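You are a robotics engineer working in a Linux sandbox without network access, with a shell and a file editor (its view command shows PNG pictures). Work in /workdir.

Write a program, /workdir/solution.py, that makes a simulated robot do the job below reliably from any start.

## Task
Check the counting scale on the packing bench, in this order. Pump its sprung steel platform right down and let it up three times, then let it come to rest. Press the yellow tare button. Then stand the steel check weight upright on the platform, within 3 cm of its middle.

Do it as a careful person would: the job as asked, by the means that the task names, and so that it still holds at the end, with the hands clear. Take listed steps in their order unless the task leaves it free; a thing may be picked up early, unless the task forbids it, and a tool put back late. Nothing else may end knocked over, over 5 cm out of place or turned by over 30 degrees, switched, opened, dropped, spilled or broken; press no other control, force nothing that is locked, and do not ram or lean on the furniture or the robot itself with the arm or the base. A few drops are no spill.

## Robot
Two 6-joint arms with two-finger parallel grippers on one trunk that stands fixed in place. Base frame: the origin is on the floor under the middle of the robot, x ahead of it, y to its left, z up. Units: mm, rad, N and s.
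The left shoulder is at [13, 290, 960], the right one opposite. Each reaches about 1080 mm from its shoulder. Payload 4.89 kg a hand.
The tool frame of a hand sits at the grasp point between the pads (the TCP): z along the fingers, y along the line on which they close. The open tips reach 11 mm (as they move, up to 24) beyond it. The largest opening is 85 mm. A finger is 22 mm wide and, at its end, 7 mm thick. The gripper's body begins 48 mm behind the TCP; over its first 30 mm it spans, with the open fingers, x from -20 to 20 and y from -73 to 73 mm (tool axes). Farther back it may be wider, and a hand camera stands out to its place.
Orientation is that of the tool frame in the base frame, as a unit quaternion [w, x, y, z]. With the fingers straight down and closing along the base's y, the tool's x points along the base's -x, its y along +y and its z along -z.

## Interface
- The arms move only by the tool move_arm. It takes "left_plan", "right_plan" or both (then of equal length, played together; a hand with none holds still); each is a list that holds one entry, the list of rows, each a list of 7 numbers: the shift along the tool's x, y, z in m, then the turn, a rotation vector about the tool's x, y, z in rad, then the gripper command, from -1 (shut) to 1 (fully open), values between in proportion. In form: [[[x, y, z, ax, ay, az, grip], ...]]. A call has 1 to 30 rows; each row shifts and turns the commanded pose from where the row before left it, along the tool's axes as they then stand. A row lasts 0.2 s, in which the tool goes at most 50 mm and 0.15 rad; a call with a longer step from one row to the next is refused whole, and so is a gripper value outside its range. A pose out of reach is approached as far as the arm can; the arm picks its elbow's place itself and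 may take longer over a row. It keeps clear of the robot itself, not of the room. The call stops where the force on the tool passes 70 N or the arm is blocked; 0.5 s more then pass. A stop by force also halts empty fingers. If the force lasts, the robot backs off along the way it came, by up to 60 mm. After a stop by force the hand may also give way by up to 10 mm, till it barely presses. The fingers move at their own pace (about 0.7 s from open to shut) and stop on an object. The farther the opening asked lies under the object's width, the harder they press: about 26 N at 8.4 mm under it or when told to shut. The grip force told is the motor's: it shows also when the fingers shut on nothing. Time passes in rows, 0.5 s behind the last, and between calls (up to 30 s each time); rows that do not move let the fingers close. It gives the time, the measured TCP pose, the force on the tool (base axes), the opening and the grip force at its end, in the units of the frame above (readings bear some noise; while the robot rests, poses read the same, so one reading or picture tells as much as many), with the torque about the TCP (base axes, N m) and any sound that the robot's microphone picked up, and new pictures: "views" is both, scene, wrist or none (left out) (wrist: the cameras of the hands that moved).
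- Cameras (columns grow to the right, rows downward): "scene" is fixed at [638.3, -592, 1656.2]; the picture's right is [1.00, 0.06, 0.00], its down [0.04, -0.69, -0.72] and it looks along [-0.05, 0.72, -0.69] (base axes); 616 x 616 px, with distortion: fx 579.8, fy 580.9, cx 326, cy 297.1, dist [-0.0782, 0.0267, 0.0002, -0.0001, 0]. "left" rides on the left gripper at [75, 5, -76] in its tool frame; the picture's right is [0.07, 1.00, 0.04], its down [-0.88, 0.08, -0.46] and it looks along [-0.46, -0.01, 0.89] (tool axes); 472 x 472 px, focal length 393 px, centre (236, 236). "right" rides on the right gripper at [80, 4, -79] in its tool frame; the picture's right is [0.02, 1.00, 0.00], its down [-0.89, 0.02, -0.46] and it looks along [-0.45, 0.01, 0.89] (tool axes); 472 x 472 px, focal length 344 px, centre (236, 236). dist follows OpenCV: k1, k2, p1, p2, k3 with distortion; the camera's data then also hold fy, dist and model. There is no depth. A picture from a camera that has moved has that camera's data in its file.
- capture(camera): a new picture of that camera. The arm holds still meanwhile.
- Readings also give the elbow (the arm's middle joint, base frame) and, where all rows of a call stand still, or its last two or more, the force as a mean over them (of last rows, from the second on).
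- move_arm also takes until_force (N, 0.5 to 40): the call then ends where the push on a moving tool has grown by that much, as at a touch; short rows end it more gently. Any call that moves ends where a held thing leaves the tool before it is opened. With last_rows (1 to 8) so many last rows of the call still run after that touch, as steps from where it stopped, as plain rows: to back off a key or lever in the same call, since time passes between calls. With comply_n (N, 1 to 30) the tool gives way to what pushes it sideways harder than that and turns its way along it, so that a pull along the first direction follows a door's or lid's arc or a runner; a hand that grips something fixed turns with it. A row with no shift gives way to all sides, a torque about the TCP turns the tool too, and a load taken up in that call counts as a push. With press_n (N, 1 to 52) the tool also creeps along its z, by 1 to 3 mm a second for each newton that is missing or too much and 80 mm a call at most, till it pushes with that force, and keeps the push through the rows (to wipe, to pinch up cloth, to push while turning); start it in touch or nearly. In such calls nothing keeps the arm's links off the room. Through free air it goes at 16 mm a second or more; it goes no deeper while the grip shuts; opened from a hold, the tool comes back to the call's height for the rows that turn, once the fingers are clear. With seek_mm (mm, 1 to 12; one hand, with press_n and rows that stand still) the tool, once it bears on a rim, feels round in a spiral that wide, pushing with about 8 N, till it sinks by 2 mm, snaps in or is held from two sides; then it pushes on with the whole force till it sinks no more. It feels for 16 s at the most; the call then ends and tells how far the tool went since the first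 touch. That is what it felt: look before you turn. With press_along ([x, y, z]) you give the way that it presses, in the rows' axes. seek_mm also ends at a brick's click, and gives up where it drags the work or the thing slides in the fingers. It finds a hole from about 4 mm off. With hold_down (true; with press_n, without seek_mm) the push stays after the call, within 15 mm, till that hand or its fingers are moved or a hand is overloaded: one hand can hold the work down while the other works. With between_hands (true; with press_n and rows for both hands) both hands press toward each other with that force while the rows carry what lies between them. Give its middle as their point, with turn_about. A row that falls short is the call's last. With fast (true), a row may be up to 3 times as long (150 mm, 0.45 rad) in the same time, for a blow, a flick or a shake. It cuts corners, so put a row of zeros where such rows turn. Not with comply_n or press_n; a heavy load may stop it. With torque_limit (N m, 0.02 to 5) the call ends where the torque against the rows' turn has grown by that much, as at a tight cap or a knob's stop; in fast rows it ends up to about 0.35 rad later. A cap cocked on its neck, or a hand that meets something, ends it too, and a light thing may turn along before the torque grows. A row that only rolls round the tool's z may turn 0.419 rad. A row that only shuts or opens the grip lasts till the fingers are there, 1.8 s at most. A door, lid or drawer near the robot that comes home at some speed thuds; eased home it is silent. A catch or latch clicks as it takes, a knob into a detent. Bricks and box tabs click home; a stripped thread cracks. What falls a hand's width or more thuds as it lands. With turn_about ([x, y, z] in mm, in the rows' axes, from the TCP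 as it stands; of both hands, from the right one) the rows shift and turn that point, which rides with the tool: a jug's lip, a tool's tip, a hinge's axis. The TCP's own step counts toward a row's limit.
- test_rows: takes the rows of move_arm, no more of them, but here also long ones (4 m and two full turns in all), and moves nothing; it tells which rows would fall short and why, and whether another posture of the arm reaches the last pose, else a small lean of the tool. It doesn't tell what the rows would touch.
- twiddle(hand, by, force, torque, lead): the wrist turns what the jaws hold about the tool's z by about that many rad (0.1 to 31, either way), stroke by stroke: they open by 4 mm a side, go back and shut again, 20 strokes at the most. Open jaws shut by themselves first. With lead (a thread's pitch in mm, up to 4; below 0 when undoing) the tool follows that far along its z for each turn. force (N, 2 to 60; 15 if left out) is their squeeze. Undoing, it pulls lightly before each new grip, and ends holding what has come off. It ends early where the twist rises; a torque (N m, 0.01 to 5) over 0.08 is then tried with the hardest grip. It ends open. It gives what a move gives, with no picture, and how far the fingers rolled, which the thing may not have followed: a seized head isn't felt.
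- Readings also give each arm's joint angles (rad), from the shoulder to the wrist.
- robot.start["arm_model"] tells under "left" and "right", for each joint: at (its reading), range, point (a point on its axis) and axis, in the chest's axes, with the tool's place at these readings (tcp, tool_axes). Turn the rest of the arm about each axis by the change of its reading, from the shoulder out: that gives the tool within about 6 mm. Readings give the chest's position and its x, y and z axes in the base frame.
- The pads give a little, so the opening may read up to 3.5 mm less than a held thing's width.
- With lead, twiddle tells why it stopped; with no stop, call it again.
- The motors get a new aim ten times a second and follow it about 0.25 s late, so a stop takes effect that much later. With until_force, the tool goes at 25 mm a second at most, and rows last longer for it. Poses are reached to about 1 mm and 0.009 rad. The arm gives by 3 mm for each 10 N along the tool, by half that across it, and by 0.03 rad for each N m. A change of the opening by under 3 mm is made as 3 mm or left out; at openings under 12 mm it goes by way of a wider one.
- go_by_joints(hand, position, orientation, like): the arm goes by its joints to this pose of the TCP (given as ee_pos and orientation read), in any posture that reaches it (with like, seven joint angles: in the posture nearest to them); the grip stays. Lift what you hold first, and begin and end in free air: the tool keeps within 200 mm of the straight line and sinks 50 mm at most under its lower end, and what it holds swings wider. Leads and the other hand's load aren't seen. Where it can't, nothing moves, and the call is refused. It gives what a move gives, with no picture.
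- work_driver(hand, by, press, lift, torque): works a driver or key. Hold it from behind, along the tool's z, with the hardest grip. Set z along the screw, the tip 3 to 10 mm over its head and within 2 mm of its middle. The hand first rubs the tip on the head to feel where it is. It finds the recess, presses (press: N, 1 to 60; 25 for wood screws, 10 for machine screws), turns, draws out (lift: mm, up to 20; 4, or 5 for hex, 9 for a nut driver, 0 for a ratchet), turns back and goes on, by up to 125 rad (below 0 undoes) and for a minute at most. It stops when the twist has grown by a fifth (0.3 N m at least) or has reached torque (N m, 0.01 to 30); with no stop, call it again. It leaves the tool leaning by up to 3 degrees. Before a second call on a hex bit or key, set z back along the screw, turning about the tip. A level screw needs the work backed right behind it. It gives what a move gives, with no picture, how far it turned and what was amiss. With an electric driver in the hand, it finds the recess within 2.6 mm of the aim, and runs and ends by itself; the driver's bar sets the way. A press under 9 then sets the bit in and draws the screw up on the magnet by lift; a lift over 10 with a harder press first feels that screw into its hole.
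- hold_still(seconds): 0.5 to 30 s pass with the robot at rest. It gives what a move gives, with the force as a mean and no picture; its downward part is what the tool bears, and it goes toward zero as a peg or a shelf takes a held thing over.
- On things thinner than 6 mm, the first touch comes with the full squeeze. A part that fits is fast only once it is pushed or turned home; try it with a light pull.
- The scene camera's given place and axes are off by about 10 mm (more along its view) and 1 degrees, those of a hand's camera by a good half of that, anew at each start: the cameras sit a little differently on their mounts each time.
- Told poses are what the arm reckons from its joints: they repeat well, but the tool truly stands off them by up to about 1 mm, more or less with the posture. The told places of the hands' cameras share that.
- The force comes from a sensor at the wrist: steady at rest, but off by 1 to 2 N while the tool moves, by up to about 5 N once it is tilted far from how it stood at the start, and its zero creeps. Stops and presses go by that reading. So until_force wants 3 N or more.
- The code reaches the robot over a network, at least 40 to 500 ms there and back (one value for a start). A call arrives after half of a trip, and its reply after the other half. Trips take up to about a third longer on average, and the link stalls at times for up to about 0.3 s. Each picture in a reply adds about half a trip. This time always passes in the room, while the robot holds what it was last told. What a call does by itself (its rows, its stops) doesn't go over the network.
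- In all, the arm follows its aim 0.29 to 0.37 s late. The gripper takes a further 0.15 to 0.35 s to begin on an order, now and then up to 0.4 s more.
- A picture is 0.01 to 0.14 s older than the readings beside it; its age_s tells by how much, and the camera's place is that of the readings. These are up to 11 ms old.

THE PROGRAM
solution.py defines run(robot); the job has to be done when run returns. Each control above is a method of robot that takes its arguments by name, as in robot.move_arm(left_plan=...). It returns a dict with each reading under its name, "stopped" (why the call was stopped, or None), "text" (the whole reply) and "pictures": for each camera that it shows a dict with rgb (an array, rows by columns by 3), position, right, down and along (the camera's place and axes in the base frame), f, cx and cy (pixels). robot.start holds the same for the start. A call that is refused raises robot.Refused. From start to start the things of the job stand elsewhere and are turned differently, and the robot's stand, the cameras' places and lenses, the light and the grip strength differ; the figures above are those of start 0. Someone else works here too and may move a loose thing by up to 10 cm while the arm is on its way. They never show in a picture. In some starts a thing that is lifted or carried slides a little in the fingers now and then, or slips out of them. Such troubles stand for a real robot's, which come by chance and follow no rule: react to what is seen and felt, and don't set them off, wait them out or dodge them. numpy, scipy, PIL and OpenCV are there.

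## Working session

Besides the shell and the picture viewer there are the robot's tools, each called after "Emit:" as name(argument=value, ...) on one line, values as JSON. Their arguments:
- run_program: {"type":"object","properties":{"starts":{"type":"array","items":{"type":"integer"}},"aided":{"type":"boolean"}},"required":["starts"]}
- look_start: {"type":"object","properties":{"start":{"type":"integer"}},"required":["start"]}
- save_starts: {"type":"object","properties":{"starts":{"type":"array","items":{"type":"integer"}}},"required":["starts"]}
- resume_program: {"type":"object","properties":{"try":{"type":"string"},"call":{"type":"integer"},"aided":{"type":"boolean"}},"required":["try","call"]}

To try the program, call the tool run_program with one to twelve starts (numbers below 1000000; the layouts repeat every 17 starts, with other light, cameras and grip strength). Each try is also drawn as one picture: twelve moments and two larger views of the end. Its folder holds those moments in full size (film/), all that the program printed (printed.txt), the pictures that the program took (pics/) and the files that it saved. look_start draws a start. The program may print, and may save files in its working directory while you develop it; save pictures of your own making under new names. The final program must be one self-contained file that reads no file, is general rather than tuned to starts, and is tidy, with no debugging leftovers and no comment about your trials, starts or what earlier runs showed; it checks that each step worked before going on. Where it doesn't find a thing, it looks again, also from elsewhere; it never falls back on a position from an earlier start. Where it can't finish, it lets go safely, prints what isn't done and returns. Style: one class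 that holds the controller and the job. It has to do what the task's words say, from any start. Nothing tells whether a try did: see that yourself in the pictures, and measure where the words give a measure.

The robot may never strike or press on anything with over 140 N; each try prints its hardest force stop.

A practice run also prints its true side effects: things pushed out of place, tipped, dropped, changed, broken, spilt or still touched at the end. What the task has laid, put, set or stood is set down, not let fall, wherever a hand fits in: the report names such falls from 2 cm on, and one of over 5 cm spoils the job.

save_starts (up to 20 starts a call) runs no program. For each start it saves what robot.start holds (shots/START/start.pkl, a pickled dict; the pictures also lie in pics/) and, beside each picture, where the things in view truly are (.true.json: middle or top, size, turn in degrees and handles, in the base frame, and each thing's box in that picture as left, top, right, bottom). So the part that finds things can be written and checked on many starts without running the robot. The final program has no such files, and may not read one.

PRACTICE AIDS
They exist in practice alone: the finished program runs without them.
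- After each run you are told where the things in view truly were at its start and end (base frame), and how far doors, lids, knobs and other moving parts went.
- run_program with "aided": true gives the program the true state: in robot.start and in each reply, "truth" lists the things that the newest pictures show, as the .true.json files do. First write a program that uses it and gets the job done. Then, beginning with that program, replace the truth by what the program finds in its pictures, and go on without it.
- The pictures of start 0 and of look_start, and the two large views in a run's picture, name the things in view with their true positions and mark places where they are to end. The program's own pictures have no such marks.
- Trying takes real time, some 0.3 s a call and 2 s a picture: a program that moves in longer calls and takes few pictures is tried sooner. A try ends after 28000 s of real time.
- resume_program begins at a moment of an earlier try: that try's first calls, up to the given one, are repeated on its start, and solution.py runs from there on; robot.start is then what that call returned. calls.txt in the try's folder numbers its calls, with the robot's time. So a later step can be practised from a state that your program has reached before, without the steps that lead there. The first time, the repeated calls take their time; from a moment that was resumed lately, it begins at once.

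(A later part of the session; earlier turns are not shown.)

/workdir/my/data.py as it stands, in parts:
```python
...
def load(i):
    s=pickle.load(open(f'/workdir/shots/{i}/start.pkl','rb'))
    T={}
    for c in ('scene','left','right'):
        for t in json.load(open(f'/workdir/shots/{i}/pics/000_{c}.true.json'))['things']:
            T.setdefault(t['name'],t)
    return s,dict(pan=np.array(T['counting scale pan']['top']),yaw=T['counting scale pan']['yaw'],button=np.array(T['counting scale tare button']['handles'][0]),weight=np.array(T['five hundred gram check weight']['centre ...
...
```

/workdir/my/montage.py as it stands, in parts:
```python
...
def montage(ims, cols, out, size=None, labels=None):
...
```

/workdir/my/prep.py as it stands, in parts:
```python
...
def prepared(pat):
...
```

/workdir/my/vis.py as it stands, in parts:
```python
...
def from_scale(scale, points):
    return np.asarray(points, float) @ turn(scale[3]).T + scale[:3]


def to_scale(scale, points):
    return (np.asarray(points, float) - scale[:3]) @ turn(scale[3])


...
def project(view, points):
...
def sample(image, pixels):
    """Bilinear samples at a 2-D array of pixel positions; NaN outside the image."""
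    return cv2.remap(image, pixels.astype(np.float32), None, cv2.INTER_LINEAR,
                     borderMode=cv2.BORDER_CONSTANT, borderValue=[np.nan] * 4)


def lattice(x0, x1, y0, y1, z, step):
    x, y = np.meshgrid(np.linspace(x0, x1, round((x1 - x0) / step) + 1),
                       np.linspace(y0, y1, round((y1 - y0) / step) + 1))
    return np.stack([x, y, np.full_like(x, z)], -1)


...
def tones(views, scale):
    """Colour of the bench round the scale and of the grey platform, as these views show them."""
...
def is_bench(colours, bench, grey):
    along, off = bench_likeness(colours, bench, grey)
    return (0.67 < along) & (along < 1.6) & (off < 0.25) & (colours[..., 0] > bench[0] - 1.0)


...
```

View /workdir/my/m0.png

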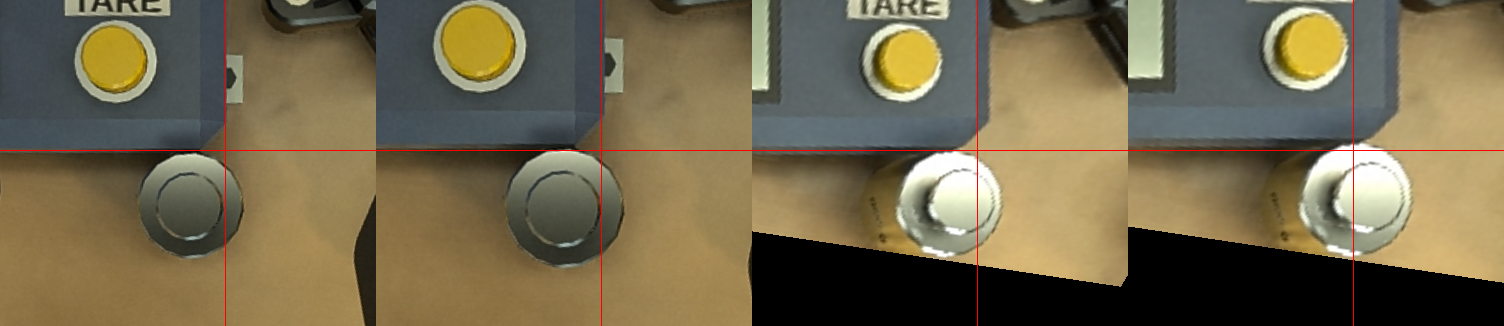

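```bash
cd /workdir; ls; ls my runs; cat my/vis.py
```

```text
my
pics
runs
shots
solution.py
start0
my:
data.py
m0.png
m1.png
m2.png
measure.py
montage.py
prep.py
t_dims.py
t_scale.py
t_w.py
t_w2.py
vis.py

runs:
004_start0
005_start0
006_start0
007_start0
008_start1
008_start10
008_start14
008_start2
008_start5
008_start7
008_start8
008_start9
import cv2
import numpy as np
from scipy.optimize import least_squares
from scipy.spatial.transform import Rotation

UP = np.array([0.0, 0.0, 1.0])
PAN_HALF = 123.0
DISPLAY = (-100.0, 40.0, -190.0, -150.0, -21.0)
BUTTON = np.array([90.0, -180.0, -13.0])
BUTTON_RADIUS = 11.0


def turn(angle):
    """Rotation about the vertical."""
    c, s = np.cos(angle), np.sin(angle)
    return np.array([[c, -s, 0.0], [s, c, 0.0], [0.0, 0.0, 1.0]])


def from_scale(scale, points):
    return np.asarray(points, float) @ turn(scale[3]).T + scale[:3]


def to_scale(scale, points):
    return (np.asarray(points, float) - scale[:3]) @ turn(scale[3])


def make_view(name, picture):
    rgb = picture["rgb"].astype(np.float32)
    log = np.log(cv2.GaussianBlur(rgb, (0, 0), 0.8) + 12.0)
    red, green, blue = cv2.split(log)
    return {
        "camera": name,
        "position": np.array(picture["position"], float),
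        "axes": np.column_stack([picture[k] for k in ("right", "down", "along")]),
        "focal": np.array([picture["f"], picture.get("fy", picture["f"])]),
        "centre": np.array([picture["cx"], picture["cy"]]) - 0.5,
        "dist": np.array(picture.get("dist", np.zeros(5)), float),
        "image": cv2.merge([(red + green + blue) / 3, (red + green) / 2 - blue, red - green]),
    }


def remounted(view, error):
    axes = view["axes"]
    return dict(view, position=view["position"] + axes @ error[:3],
                axes=axes @ Rotation.from_rotvec(error[3:]).as_matrix())


def project(view, points):
    local = (points - view["position"]) @ view["axes"]
    depth = np.maximum(local[..., 2], 1e-3)
    x, y = np.clip(local[..., 0] / depth, -2, 2), np.clip(local[..., 1] / depth, -2, 2)
    k1, k2, p1, p2, k3 = view["dist"]
    r2 = x * x + y * y
    gain = 1 + r2 * (k1 + r2 * (k2 + r2 * k3))
    bent = np.stack([x * gain + 2 * p1 * x * y + p2 * (r2 + 2 * x * x),
                     y * gain + 2 * p2 * x * y + p1 * (r2 + 2 * y * y)], -1)
    return bent * view["focal"] + view["centre"]


def sight_line(view, pixel):
    (fx, fy), (cx, cy) = view["focal"], view["centre"]
    matrix = np.array([[fx, 0, cx], [0, fy, cy], [0, 0, 1]])
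    x, y = cv2.undistortPoints(np.array([[pixel]], float), matrix, view["dist"])[0, 0]
    return view["axes"] @ [x, y, 1.0]


def sample(image, pixels):
    """Bilinear samples at a 2-D array of pixel positions; NaN outside the image."""
    return cv2.remap(image, pixels.astype(np.float32), None, cv2.INTER_LINEAR,
                     borderMode=cv2.BORDER_CONSTANT, borderValue=[np.nan] * 4)


def lattice(x0, x1, y0, y1, z, step):
    x, y = np.meshgrid(np.linspace(x0, x1, round((x1 - x0) / step) + 1),
                       np.linspace(y0, y1, round((y1 - y0) / step) + 1))
    return np.stack([x, y, np.full_like(x, z)], -1)


def yellow_spots(view, count=6):
    """Pixels (with radii) of round spots that are yellower than all their surroundings."""
    yellow = view["image"][..., 1]
    best, size = np.zeros_like(yellow), np.zeros_like(yellow)
    for radius in (4.0, 5.5, 7.5, 10.0, 13.5, 18.0):
        smooth = cv2.GaussianBlur(yellow, (0, 0), radius / 3)
        reach = round(radius * 1.9)
        ring = np.zeros((2 * reach + 1,) * 2, np.uint8)
        cv2.circle(ring, (reach, reach), reach, 1)
        contrast = cv2.GaussianBlur(yellow, (0, 0), radius / 2) - cv2.dilate(smooth, ring)
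        size[contrast > best] = radius
        best = np.maximum(best, contrast)
    spots = []
    while len(spots) < count and best.max() > 0.12:
        row, column = np.unravel_index(best.argmax(), best.shape)
        spots.append((np.array([column, row], float), size[row, column]))
        cv2.circle(best, (int(column), int(row)), int(3 * size[row, column]), 0, -1)
    return spots


def scale_template():
    """Points on the scale, with the lightness and the yellowness expected there (NaN: any)."""
    left, right, front, back, top = DISPLAY
    parts = [
        (lattice(left + 4, right - 4, front + 4, back - 4, top, 8), 1.0, 1.0),
        (lattice(left, right, front - 3, front - 3, top, 6), 0.0, np.nan),
        (lattice(left, right, back + 3, back + 3, top, 6), 0.0, np.nan),
        (lattice(left, right + 20, front - 11, front - 11, top, 6), 0.0, 0.0),
        (lattice(left, right + 20, back + 10, back + 10, top, 6), 0.0, 0.0),
        (lattice(left - 12, left - 12, front, back, top, 4), 0.0, 0.0),
        (lattice(right + 10, right + 22, front, back, top, 6), 0.0, 0.0),
        (lattice(-110, 110, -115, 110, 0, 45), np.nan, 0.7),
    ]
    points = np.vstack([p.reshape(-1, 3) for p, _, _ in parts])
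    looks = np.vstack([np.tile(look, (p.size // 3, 1)) for p, *look in parts])
    return points, looks


def correlation(samples, expected):
    """Correlation of each row of samples with the expected values; unseen points count against it."""
    samples, expected = samples[:, np.isfinite(expected)], expected[np.isfinite(expected)]
    seen = np.isfinite(samples)
    count = np.maximum(seen.sum(1, keepdims=True), 1)
    a, b = np.where(seen, samples, 0.0), seen * expected
    a = seen * (a - a.sum(1, keepdims=True) / count)
    b = seen * (b - b.sum(1, keepdims=True) / count)
    return (a * b).sum(1) / np.sqrt((a * a).sum(1) * (b * b).sum(1) + 1e-6) * seen.mean(1)


def guess_scale(view):
    """Best match of the template about any yellow spot: (score, scale pose)."""
    points, looks = scale_template()
    yaws = np.radians(np.arange(0.0, 360.0, 2.5))
    offsets = np.array([(points - BUTTON) @ turn(yaw).T for yaw in yaws])
    best = (0.0, None)
    for pixel, radius in yellow_spots(view):
        line = sight_line(view, pixel)
        for depth in view["focal"][0] * BUTTON_RADIUS / radius * np.geomspace(0.55, 1.7, 34):
            button = view["position"] + depth * line
            seen = sample(view["image"], project(view, button + offsets))
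            score = (correlation(seen[..., 0], looks[:, 0]) + correlation(seen[..., 1], looks[:, 1])) / 2
            k = score.argmax()
            if score[k] > best[0]:
                best = (score[k], np.r_[button - turn(yaws[k]) @ BUTTON, yaws[k]])
    return best


def scale_outline():
    """Points on the edges of the platform and the display, outward normals, and which are display."""
    left, right, front, back, top = DISPLAY
    points, normals, on_display = [], [], []
    for x0, x1, y0, y1, z, step, display in ((-PAN_HALF, PAN_HALF, -PAN_HALF, PAN_HALF, 0.0, 10, False),
                                             (left, right, front, back, top, 6, True)):
        for side, normal in (((x0, x0, y0 + step, y1 - step), (-1, 0, 0)),
                             ((x1, x1, y0 + step, y1 - step), (1, 0, 0)),
                             ((x0 + step, x1 - step, y0, y0), (0, -1, 0)),
                             ((x0 + step, x1 - step, y1, y1), (0, 1, 0))):
            for point in lattice(*side, z, step).reshape(-1, 3):
                points.append(point)
                normals.append(normal)
                on_display.append(display)
    return np.array(points), np.array(normals, float), np.array(on_display)


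def match_outline(view, scale, search):
    """Where the scale's edges are seen, within `search` mm of where this pose puts them."""
    points, normals, on_display = scale_outline()
    eye = to_scale(scale, view["position"])
    clean = on_display | (((eye - points) * normals).sum(1) < 0.15 * eye[2])
    points, normals, on_display = points[clean], normals[clean], on_display[clean]
    steps = np.arange(-search - 1, search + 1.01, 0.25)
    pixels = project(view, from_scale(scale, points[:, None] + steps[:, None] * normals[:, None]))
    along = project(view, from_scale(scale, points + np.cross(UP, normals))) - project(view, from_scale(scale, points))
    along /= np.linalg.norm(along, axis=1, keepdims=True) + 1e-9
    profile = sum(sample(view["image"], pixels + k * along[:, None]) for k in (-2, -1, 0, 1, 2)) / 5
    slope = cv2.blur(profile[:, 8:] - profile[:, :-8], (3, 1))
    strength = np.where(on_display[:, None], -slope[..., 0], np.linalg.norm(slope * [1, 2, 2], axis=2))
    peak = np.nan_to_num(strength).argmax(1)
    rows = np.arange(len(points))
    good = np.isfinite(strength).all(1) & (strength[rows, peak] > 0.04) & (0 < peak) & (peak < strength.shape[1] - 1)
    across = along[:, ::-1] * [1, -1]
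    return points[good], pixels[rows, peak + 4][good], across[good]


def outline_misfit(view, scale, matches):
    points, pixels, across = matches
    return ((project(view, from_scale(scale, points)) - pixels) * across).sum(1)


MOUNT_SPREAD = {"scene": np.array([7, 7, 10, 0.012, 0.012, 0.012]), "hand": np.array([4, 4, 4, 0.007, 0.007, 0.007])}


def adjust(sightings, scale, height=None):
    """Scale pose and camera mounting errors that best explain all (view, matches) sightings."""
    cameras = sorted({view["camera"] for view, _ in sightings})
    spread = np.array([MOUNT_SPREAD["scene" if name == "scene" else "hand"] for name in cameras])

    def unpack(x):
        return x[:4], dict(zip(cameras, x[4:].reshape(-1, 6) * spread))

    def residuals(x):
        pose, errors = unpack(x)
        misfit = np.concatenate([outline_misfit(remounted(view, errors[view["camera"]]), pose, matches)
                                 for view, matches in sightings])
        robust = 0.5 * np.sign(misfit) * np.sqrt(np.log1p((misfit / 0.7) ** 2))
        return np.r_[robust, x[4:], 0.0 if height is None else (pose[2] - height) / 0.3]

    return unpack(least_squares(residuals, np.r_[scale, np.zeros(spread.size)], x_scale="jac", max_nfev=40).x)


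def sight_scale(view):
    """The scale's pose in this view with the matched edges, or None if it isn't plainly seen."""
    score, scale = guess_scale(view)
    view["score"] = score
    if score < 0.45:
        return None
    fitted = view
    for search in (12, 8, 5, 3):
        matches = match_outline(fitted, scale, search)
        if len(matches[0]) < 40:
            return None
        scale, errors = adjust([(view, matches)], scale)
        fitted = remounted(view, errors[view["camera"]])
    view["inl"] = (np.abs(outline_misfit(fitted, scale, matches)) < 1.0).sum()
    if view["inl"] < 60:
        return None
    return scale, matches


# ---------------------------------------------------------------- weight
BENCH = -80.0
RIM = (20.3, 42.0)
KNOB = (12.0, 52.0)


def tones(views, scale):
    """Colour of the bench round the scale and of the grey platform, as these views show them."""
    around = np.vstack([lattice(*patch, BENCH, 10).reshape(-1, 3) for patch in
                        ((-150, 150, -280, -250), (-220, -170, -200, 100), (170, 220, -200, 100))])
    pan = lattice(-100, 100, -100, 100, 0, 10).reshape(-1, 3)
    return [np.nanmedian(np.hstack([sample(view["image"], project(view, from_scale(scale, points[None])))
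                                    for view in views])[0], axis=0) for points in (around, pan)]


def bench_likeness(colours, bench, grey):
    """Chroma along the way from grey (0) to the bench's colour (1), and its distance off that way."""
    axis = bench[1:] - grey[1:]
    chroma = (colours[..., 1:] - grey[1:]) / (axis @ axis)
    return chroma @ axis, np.abs(chroma @ [-axis[1], axis[0]])


def is_bench(colours, bench, grey):
    along, off = bench_likeness(colours, bench, grey)
    return (0.67 < along) & (along < 1.6) & (off < 0.25) & (colours[..., 0] > bench[0] - 1.0)


def ring_kernel(radius, width, step):
    half = int((radius + 2.5 * width) / step) + 1
    x, y = np.meshgrid(*[np.arange(-half, half + 1) * step] * 2)
    weight = np.exp(-0.5 * ((np.hypot(x, y) - radius) / width) ** 2)
    return (weight / weight.sum()).astype(np.float32), np.arctan2(y, x).astype(np.float32)


def circle_response(colours, radius, step, blur):
    """For each cell of a top view, how fully the edges about it follow a circle: up to 1."""
    colours = np.nan_to_num(colours * np.float32([1, 2, 2]), nan=0.0)
    colours = cv2.GaussianBlur(colours, (0, 0), max(0.3, blur / step / 2))
    dx, dy = (cv2.Sobel(colours, -1, *order, scale=blur / step / 8) for order in ((1, 0), (0, 1)))
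    xx, yy, xy = (cv2.GaussianBlur(product.sum(2), (0, 0), max(0.3, 0.6 * blur / step))
                  for product in (dx * dx, dy * dy, dx * dy))
    energy = xx + yy + 0.02 ** 2
    weight, angle = ring_kernel(radius, max(0.7, 0.6 * blur), step)
    return (cv2.filter2D((xx - yy) / energy, -1, weight * np.cos(2 * angle))
            + cv2.filter2D(2 * xy / energy, -1, weight * np.sin(2 * angle)))


def weight_response(view, scale, area, floor, step):
    grid = lattice(*area, floor, step)
    centre = from_scale(scale, grid.mean((0, 1)))
    blur = max(step, np.linalg.norm(centre - view["position"]) / view["focal"][0])
    out = []
    for radius, height in (RIM, KNOB):
        colours = sample(view["image"], project(view, from_scale(scale, grid + height * UP)))
        out.append(circle_response(colours, radius, step, blur))
    return grid, out[0], out[1]
```

```bash
cd /workdir; cat solution.py; cat my/data.py my/prep.py my/montage.py
```

```text
import numpy as np, pickle
from scipy.spatial.transform import Rotation
UP=np.array([0,0,1.]); FINGERS_DOWN=np.diag([-1.,1,-1])
class Job:
    def __init__(s,robot):
        s.robot=robot; s.state=robot.start; s.hand='right'; s.grip=1.
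        m=robot.start['arm_model'][s.hand]; pts=np.array(m['point'])+robot.start['chest position']
        s.base=pts[0]; s.side=(pts[6]-pts[0])@m['axis'][1]
        p,R=s.tool(); D=s.attitude([*p,0,0,0]).T@R
        s.aim=np.array([*p,0,0,np.arctan2(D[1,0],D[0,0])])
        c=robot.start['pictures'][s.hand]; s.eye=R.T@(c['position']-p); s.gaze=R.T@(c['along']-0.12*c['down'])
        s.log=[]
    def tool(s,h=None):
        h=h or s.hand; w,x,y,z=s.state[h+'_orientation']
        return np.array(s.state[h+'_ee_pos']),Rotation.from_quat([x,y,z,w]).as_matrix()
    def heading(s,p):
        d=np.asarray(p[:2])-s.base[:2]; return np.arctan2(d[1],d[0])-np.arcsin(s.side/np.linalg.norm(d))
    def attitude(s,P):
        return Rotation.from_euler('ZY',[s.heading(P)+P[3],-P[4]]).as_matrix()@FINGERS_DOWN@Rotation.from_euler('z',P[5]).as_matrix()
    def reach(s,P):
        R=s.attitude(P); W=P[:3]-242*R[:,2]; h=s.heading(W); n=np.array([-np.sin(h),np.cos(h),0]); a=np.cross(R[:,2],n); a/=np.linalg.norm(a)
        return np.linalg.norm(W-100*a-s.side*n-s.base)
    def play(s,rows,h=None,**k):
        for i in range(0,len(rows),30):
            s.state=s.robot.move_arm(**{(h or s.hand)+'_plan':[rows[i:i+30]]},**k)
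            if s.state['stopped']: print('stopped',s.state['stopped'][:150],s.state['time']); break
    def go(s,P,step=35,**k):
        P=np.array(P,float); p,R=s.tool(); A=np.r_[p,s.aim[3:]]
        n=int(max(1,np.linalg.norm(P[:3]-p)/step,(np.abs(P-A)[3:].sum()+abs(s.heading(P)-s.heading(A)))/0.125))+3
        w=np.minimum(np.minimum(np.arange(n)+1,n-np.arange(n)),2); rows=[]
        for t in np.cumsum(w)/w.sum():
            Q=A+t*(P-A); S=s.attitude(Q)
            rows.append([*map(float,R.T@(Q[:3]-p)/1000),*map(float,Rotation.from_matrix(R.T@S).as_rotvec()),s.grip]); p,R=Q[:3],S
        s.aim=P; s.play(rows,**k)
        e=np.linalg.norm(s.tool()[0]-P[:3]); r=Rotation.from_matrix(s.tool()[1].T@s.attitude(P)).magnitude()
        if e>3.5 or r>0.03: print('off',P.round(2),round(e,1),round(r,3),round(s.reach(P)))
    def shift(s,d,n=1,still=0,h=None,**k):
        R=s.tool(h)[1]; g=s.grip if h is None else 1.
        s.play([[*map(float,R.T@np.array(d)/1000/n),0,0,0,g]]*n+[[0,0,0,0,0,0,g]]*still,h,**k)
    def fingers(s,g):
        s.grip=g; s.play([[0,0,0,0,0,0,g]])
    def fit(s,P):
        P=np.array(P,float)
        while s.reach(P)>800:
            h=s.heading(P); P[:2]-=5*np.array([np.cos(h),np.sin(h)])
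        return P
    def look_at(s,t,d,att):
        P=np.r_[t,att]
        for _ in range(5): P[:3]=t-s.attitude(P)@(s.eye+d*s.gaze)
        return s.fit(P)
    def snap(s,tag,cam=None):
        cam=cam or s.hand; r=s.robot.capture(camera=cam); T={t['name']:t for t in r['truth']}
        s.log.append(dict(tag=tag,cam=cam,pic=r['pictures'][cam],truth=r['truth'],tool=s.tool()))
        pickle.dump(s.log,open('log.pkl','wb'))
        t=T.get('five hundred gram check weight'); return t and np.array(t['centre'])
    def f(s): return s.state[s.hand+'_wrist_force'][2]
    def press(s,first,step):
        s.shift([0,0,-first],n=3,still=2); out=[(round(float(s.tool()[0][2]),1),s.f())]; tot=first
        while s.f()<52:
            s.shift([0,0,-step],still=2); tot+=step; out.append((round(float(s.tool()[0][2]),1),s.f()))
            if out[-2][0]-out[-1][0]<0.4: break
        print('  press',out); return tot
def run(robot):
    j=Job(robot); T={t['name']:t for t in robot.start['truth']}
    pan=np.array(T['counting scale pan']['top']); yaw=np.radians(T['counting scale pan']['yaw']); btn=np.array(T['counting scale tare button']['handles'][0]); w=w0=np.array(T['five hundred gram check weight']['centre'])
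    S=lambda *p: pan+Rotation.from_euler('z',yaw).apply(p)
    d=np.array([300,300,1330.])-j.tool('left')[0]; j.shift(d,n=int(np.linalg.norm(d)/35)+1,h='left')
    j.go(j.look_at(S(0,-50,0),400,[0,0.25,0])); j.snap('A')
    j.go(j.look_at(S(0,-50,0),370,[0.25,0.85,np.pi])); j.snap('C')
    j.fingers(-1.)
    j.go([*(pan+[0,0,36]),0.25,0.55,np.pi]); t=j.press(10+24,5); j.shift([0,0,t],n=4)
    j.go([*(btn+[0,0,70]),0.25,0.0,np.pi]); j.snap('button')
    j.go([*(btn+[0,0,30]),0.25,0.0,np.pi]); t=j.press(6.5+8,3); j.shift([0,0,t+80],n=4)
    j.fingers(1.); j.snap('scene','scene')
    for k,x in enumerate((220,450,680)):
        j.go(j.fit([*S(x,-300,150),0.25,0.8,np.pi])); v=j.snap('survey%d'%k)
        if v is not None:
            w=v
            if np.abs(w-w0).max()>1: print('moved by survey',k,w-w0)
    j.go(j.fit([*S(min(500,(Rotation.from_euler('z',-yaw).apply(w-pan))[0]-60),-300,110),0.25,0.7,np.pi]))
    for hgt in (110,55,3):
        for _ in range(3):
            j.go([*(w+[0,0,hgt]),0.25,0.68,np.pi],**({'until_force':8,'step':10} if hgt<10 else {})); v=j.snap('hover%d'%hgt)
            if v is None or np.abs(v-w).max()<2: break
            print('moved at',hgt,v-w); w=v
            j.shift([0,0,110-hgt+1],n=4)
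    j.fingers(-1.); j.snap('grasp'); gap=lambda: (j.state['right_finger_gap'],j.state['right_grasp_force'],j.f())
    print('grasp',gap())
    j.go([*(w+[0,0,108]),0.25,0.68,np.pi],step=20); v=j.snap('lift'); print('lift',gap(),v is not None and (v-j.tool()[0]).round())
    j.go([*(pan+[0,0,58]),0.25,0.68,np.pi],step=25); v=j.snap('carry'); print('carry',gap(),v is not None and (v-j.tool()[0]).round())
    j.shift([0,0,-40],n=10,until_force=3); j.shift([0,0,-2],still=2); print('set',gap())
    j.fingers(1.); j.snap('released'); j.shift([0,0,110],n=5); j.snap('placed')
import json,pickle,os,numpy as np
def starts(): return sorted(int(d) for d in os.listdir('/workdir/shots'))
def load(i):
    s=pickle.load(open(f'/workdir/shots/{i}/start.pkl','rb'))
    T={}
    for c in ('scene','left','right'):
        for t in json.load(open(f'/workdir/shots/{i}/pics/000_{c}.true.json'))['things']:
            T.setdefault(t['name'],t)
    return s,dict(pan=np.array(T['counting scale pan']['top']),yaw=T['counting scale pan']['yaw'],button=np.array(T['counting scale tare button']['handles'][0]),weight=np.array(T['five hundred gram check weight']['centre']),bench=T['five hundred gram check weight']['foot_top_z'][0])
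import cv2
def project(cam,P):
    d=np.asarray(P,float)-cam['position']
    z=d@np.asarray(cam['along']); z=np.where(z>1,z,np.nan)
    x=d@np.asarray(cam['right'])/z; y=d@np.asarray(cam['down'])/z
    if 'dist' in cam:
        k1,k2,p1,p2,k3=cam['dist']; r=x*x+y*y; g=1+r*(k1+r*(k2+r*k3))
        x,y=x*g+2*p1*x*y+p2*(r+2*x*x),y*g+p1*(r+2*y*y)+2*p2*x*y
    return np.stack([cam['cx']+cam['f']*x,cam['cy']+cam.get('fy',cam['f'])*y],-1)
def rect(cam,origin,yaw,xs,ys,z):
    X,Y=np.meshgrid(xs,ys); c,s=np.cos(yaw),np.sin(yaw)
    P=np.stack([origin[0]+c*X-s*Y,origin[1]+s*X+c*Y,0*X+z],-1)
    uv=np.nan_to_num(project(cam,P),nan=-9).astype(np.float32)
    return cv2.remap(np.ascontiguousarray(cam['rgb'][...,::-1]),uv[...,0],uv[...,1],cv2.INTER_CUBIC)
def loadpic(path):
    c=json.load(open(path[:-4]+'.json'))
    c={k:(np.array(v) if isinstance(v,list) else v) for k,v in c.items()}
    c['rgb']=cv2.imread(path)[...,::-1].copy(); return c
import glob
def logs(pat='*'):
    for f in sorted(glob.glob(f'/workdir/runs/{pat}/log.pkl')):
        yield f.split('/')[-2], pickle.load(open(f,'rb'))
import sys,os,pickle; sys.path.insert(0,'/workdir/my')
import data; from vis import *
def prepared(pat):
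    for n,log in data.logs(pat):
        i=int(n.split('start')[1]); s,t=data.load(i)
        V={}
        for e in log:
            v=make_view(e['cam'],e['pic']); v['rgb']=e['pic']['rgb']; v['truth']=e['truth']; v['tool']=e['tool']; V.setdefault(e['tag'],v)
        V['scene0']=make_view('scene',s['pictures']['scene']); V['scene0']['rgb']=s['pictures']['scene']['rgb']
        f=f'/workdir/runs/{n}/cal.pkl'
        if not os.path.exists(f):
            sg=[]
            for k in ('scene0','A','C'):
                r=sight_scale(V[k]); sg.append((V[k],r[1]))
            pickle.dump(adjust(sg,r[0],t['pan'][2]),open(f,'wb'))
        pose,err=pickle.load(open(f,'rb'))
        yield n,t,pose,{k:remounted(v,err[v['camera']]) for k,v in V.items()}
import sys, cv2, numpy as np
def montage(ims, cols, out, size=None, labels=None):
    if size: ims=[cv2.resize(i,(size,size),interpolation=cv2.INTER_AREA if i.shape[0]>size else cv2.INTER_CUBIC) for i in ims]
    h=max(i.shape[0] for i in ims); w=max(i.shape[1] for i in ims)
    rows=(len(ims)+cols-1)//cols
    M=np.zeros((rows*h,cols*w,3),np.uint8)
    for k,i in enumerate(ims):
        i=i.copy()
        if labels: cv2.putText(i,str(labels[k]),(4,18),0,0.6,(0,255,255),2)
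        M[k//cols*h:k//cols*h+i.shape[0],k%cols*w:k%cols*w+i.shape[1]]=i
    cv2.imwrite(out,M)
```

View /workdir/runs/008_start8/film.png

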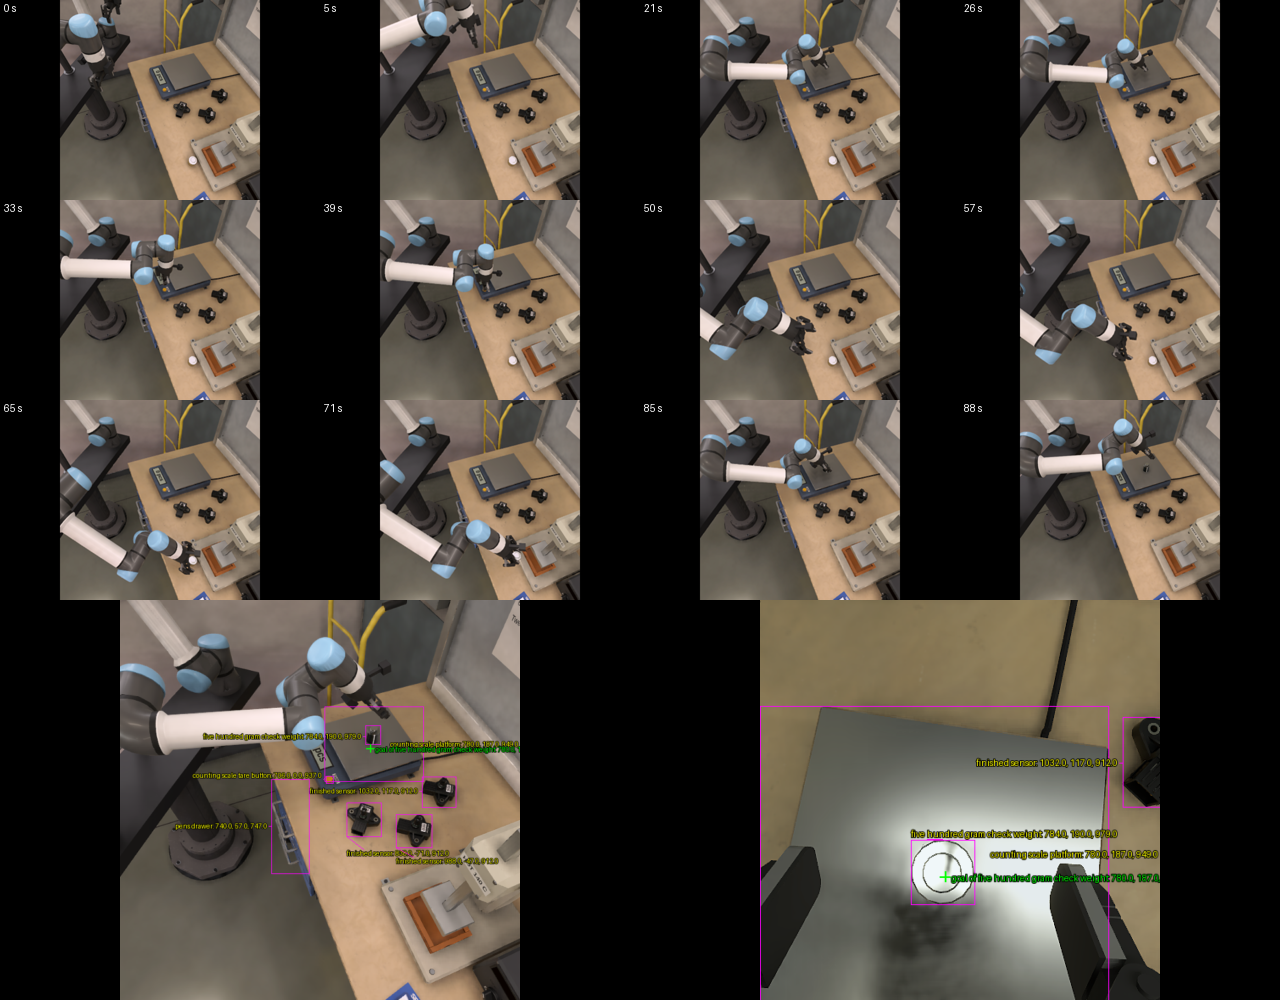

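```bash
cd /workdir; cat my/t_w2.py; cat runs/008_start8/printed.txt; python -c "
import pickle
s=pickle.load(open('shots/0/start.pkl','rb'))
print(s.keys()); print(s['arm_model']['right']); print(s['pictures']['right'].keys())
"; nproc; free -g
```

```text
import sys; sys.path.insert(0,'/workdir/my')
from prep import *; from montage import montage
np.set_printoptions(suppress=True,precision=2,linewidth=200)
L=[]
for n,t,pose,V in prepared('008*'):
    if n.endswith('10'):
        im=[np.nan_to_num(sample(V[k]['rgb'][...,::-1].astype(np.float32),project(V[k],from_scale(pose,lattice(40,190,-150,-280,z,.4)[:0] if 0 else lattice(40,190,-280,-150,z,.4)[::-1])))).astype(np.uint8) for k,z in (('hover110',-45),('hover110',-72),('A',-45),('A',-72))]
        for i in im:
            for x in (130,): cv2.line(i,(int((x-40)/.4),0),(int((x-40)/.4),400),(0,0,255),1)
            for y in (-210,): cv2.line(i,(0,int((-150-y)/.4)),(400,int((-150-y)/.4)),(0,0,255),1)
        montage(im,4,'/workdir/my/m0.png'); continue
    for tag in ('survey0','survey1','survey2','hover110','hover55','hover3'):
        v=V[tag]; w=[np.array(x['centre']) for x in v['truth'] if 'weight' in x['name']]
        if w:
            u=project(v,w[0])
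            if (u>40).all() and (u<400).all(): L.append((v,pose,to_scale(pose,w[0])))
print(len(L))
for radii,heights in (((19.5,20,20.5,21),(39,41,43,45,47)),((11,11.5,12,12.5,13),(47,49,51,53,55))):
    for h in heights:
        row=[]
        for r in radii:
            sc=[];er=[]
            for v,pose,w in L:
                g=lattice(w[0]-35,w[0]+35,w[1]-35,w[1]+35,BENCH+h,.5); blur=max(.5,np.linalg.norm(from_scale(pose,w)-v['position'])/v['focal'][0])
                c=circle_response(sample(v['image'],project(v,from_scale(pose,g))),r,.5,blur); sc.append(c.max()); er.append(np.linalg.norm(g.reshape(-1,3)[c.argmax()][:2]-w[:2]))
            row.append(f'{np.mean(sc):.2f}/{np.mean(er):.1f}')
        print(h,radii,row)
  press [(972.0, 21.3), (969.9, 26.0), (968.0, 30.8), (966.6, 36.3), (966.5, 43.4)]
  press [(960.8, 5.7), (960.6, 11.8)]
stopped stopped in row 8 (right hand): the force on the tool changed by as much as was asked; the commanded pose now lies on the row's line, as far along as t 65.1
off [ 9.78e+02 -3.39e+02  9.04e+02  2.50e-01  6.80e-01  3.14e+00] 6.8 0.009 683
grasp (42.0, 28.1, 3.5)
lift (42.0, 27.6, -6.7) [  1.  -0. -13.]
carry (42.0, 27.6, -6.5) [  1.   0. -13.]
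stopped stopped in row 8 (right hand): the force on the tool changed by as much as was asked; the commanded pose now lies on the row's line, as far along as t 80.6
set (42.0, 28.0, -1.4)
dict_keys(['stopped', 'text', 'time', 'left_ee_pos', 'left_orientation', 'left_wrist_force', 'left_ft_torque', 'left_finger_gap', 'left_grasp_force', 'left_joint angles', 'left_elbow', 'right_ee_pos', 'right_orientation', 'right_wrist_force', 'right_ft_torque', 'right_finger_gap', 'right_grasp_force', 'right_joint angles', 'right_elbow', 'chest position', 'chest axes', 'pictures', 'arm_model'])
{'at': [0.42324, -0.16755, 0.0, 1.35542, 1.18752, 1.57062, 0.42272], 'range': [[-2.96706, 2.96706], [-1.65806, 1.95477], [0.0, 0.0], [0.03491, 2.86234], [-1.15192, 4.76475], [-2.96706, 2.96706], [-3.05433, 3.05433]], 'point': [[60.0, -420.0, 0.0], [3.3, -294.2, 0.0], [3.3, -294.2, 0.0], [-7.5, -442.7, 419.0], [324.0, -293.4, 565.5], [271.8, -177.6, 565.5], [363.0, -136.5, 465.5]], 'axis': [[0.0, 0.0, 1.0], [-0.4108, 0.9117, 0.0], [0.0, 0.0, 0.0], [-0.4108, 0.9117, 0.0], [0.4108, -0.9117, 0.0], [-0.9117, -0.4108, 0.0003], [-0.0004, 0.0, -1.0]], 'slides': [False, False, False, False, False, False, False], 'tcp': [362.9, -136.5, 323.4], 'tool_axes': [[-1.0, -0.0006, 0.0004], [-0.0006, 1.0, 0.0], [-0.0004, 0.0, -1.0]]}
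dict_keys(['position', 'right', 'down', 'along', 'f', 'cx', 'cy', 'age_s', 'rgb'])
2
               total        used        free      shared  buff/cache   available
Mem:               3           0           3           0           0           3
Swap:              0           0           0
```

```bash
cd /workdir/my; cat > t_map.py <<'EOF'
import sys; sys.path.insert(0,'/workdir/my')
from prep import *; from montage import montage
AREA=(-400,1000,-450,450); CELL=4.0
def bare_cells(view,scale,tone):
    grid=lattice(*AREA,BENCH,CELL)
    P=from_scale(scale,grid)
    col=sample(view['image'],project(view,P))
    m=is_bench(col,*tone).astype(np.uint8)
    return m
ims=[];lab=[]
for n,t,pose,V in prepared('008*'):
    tone={'scene':tones([V['scene0']],pose),'right':tones([V['A'],V['C']],pose)}
    U=0;cols=[]
    for k in ('scene0','A','C','scene','survey0','survey1','survey2','hover110'):
        m=bare_cells(V[k],pose,tone[V[k]['camera']])
        m=cv2.morphologyEx(m,cv2.MORPH_OPEN,np.ones((3,3),np.uint8))
        if V[k]['camera']=='scene': m=cv2.erode(m,np.ones((5,5),np.uint8))
        U=U|m
        if k in('C','hover110'): cols.append(U.copy())
    im=np.zeros(U.shape+(3,),np.uint8); im[cols[1]>0]=(120,160,120); im[cols[0]>0]=(200,220,220)
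    for x in V['scene']['truth']+V['survey1']['truth']:
        if 'centre' in x:
            p=to_scale(pose,np.array(x['centre'])); cv2.circle(im,(int((p[0]-AREA[0])/CELL),int((p[1]-AREA[2])/CELL)),3,(0,0,255),-1)
    ims.append(cv2.resize(im[::-1],None,fx=1.3,fy=1.3)); lab.append(n)
montage(ims,3,'m0.png',labels=lab)
EOF
python t_map.py
```

```text
(no output)
```

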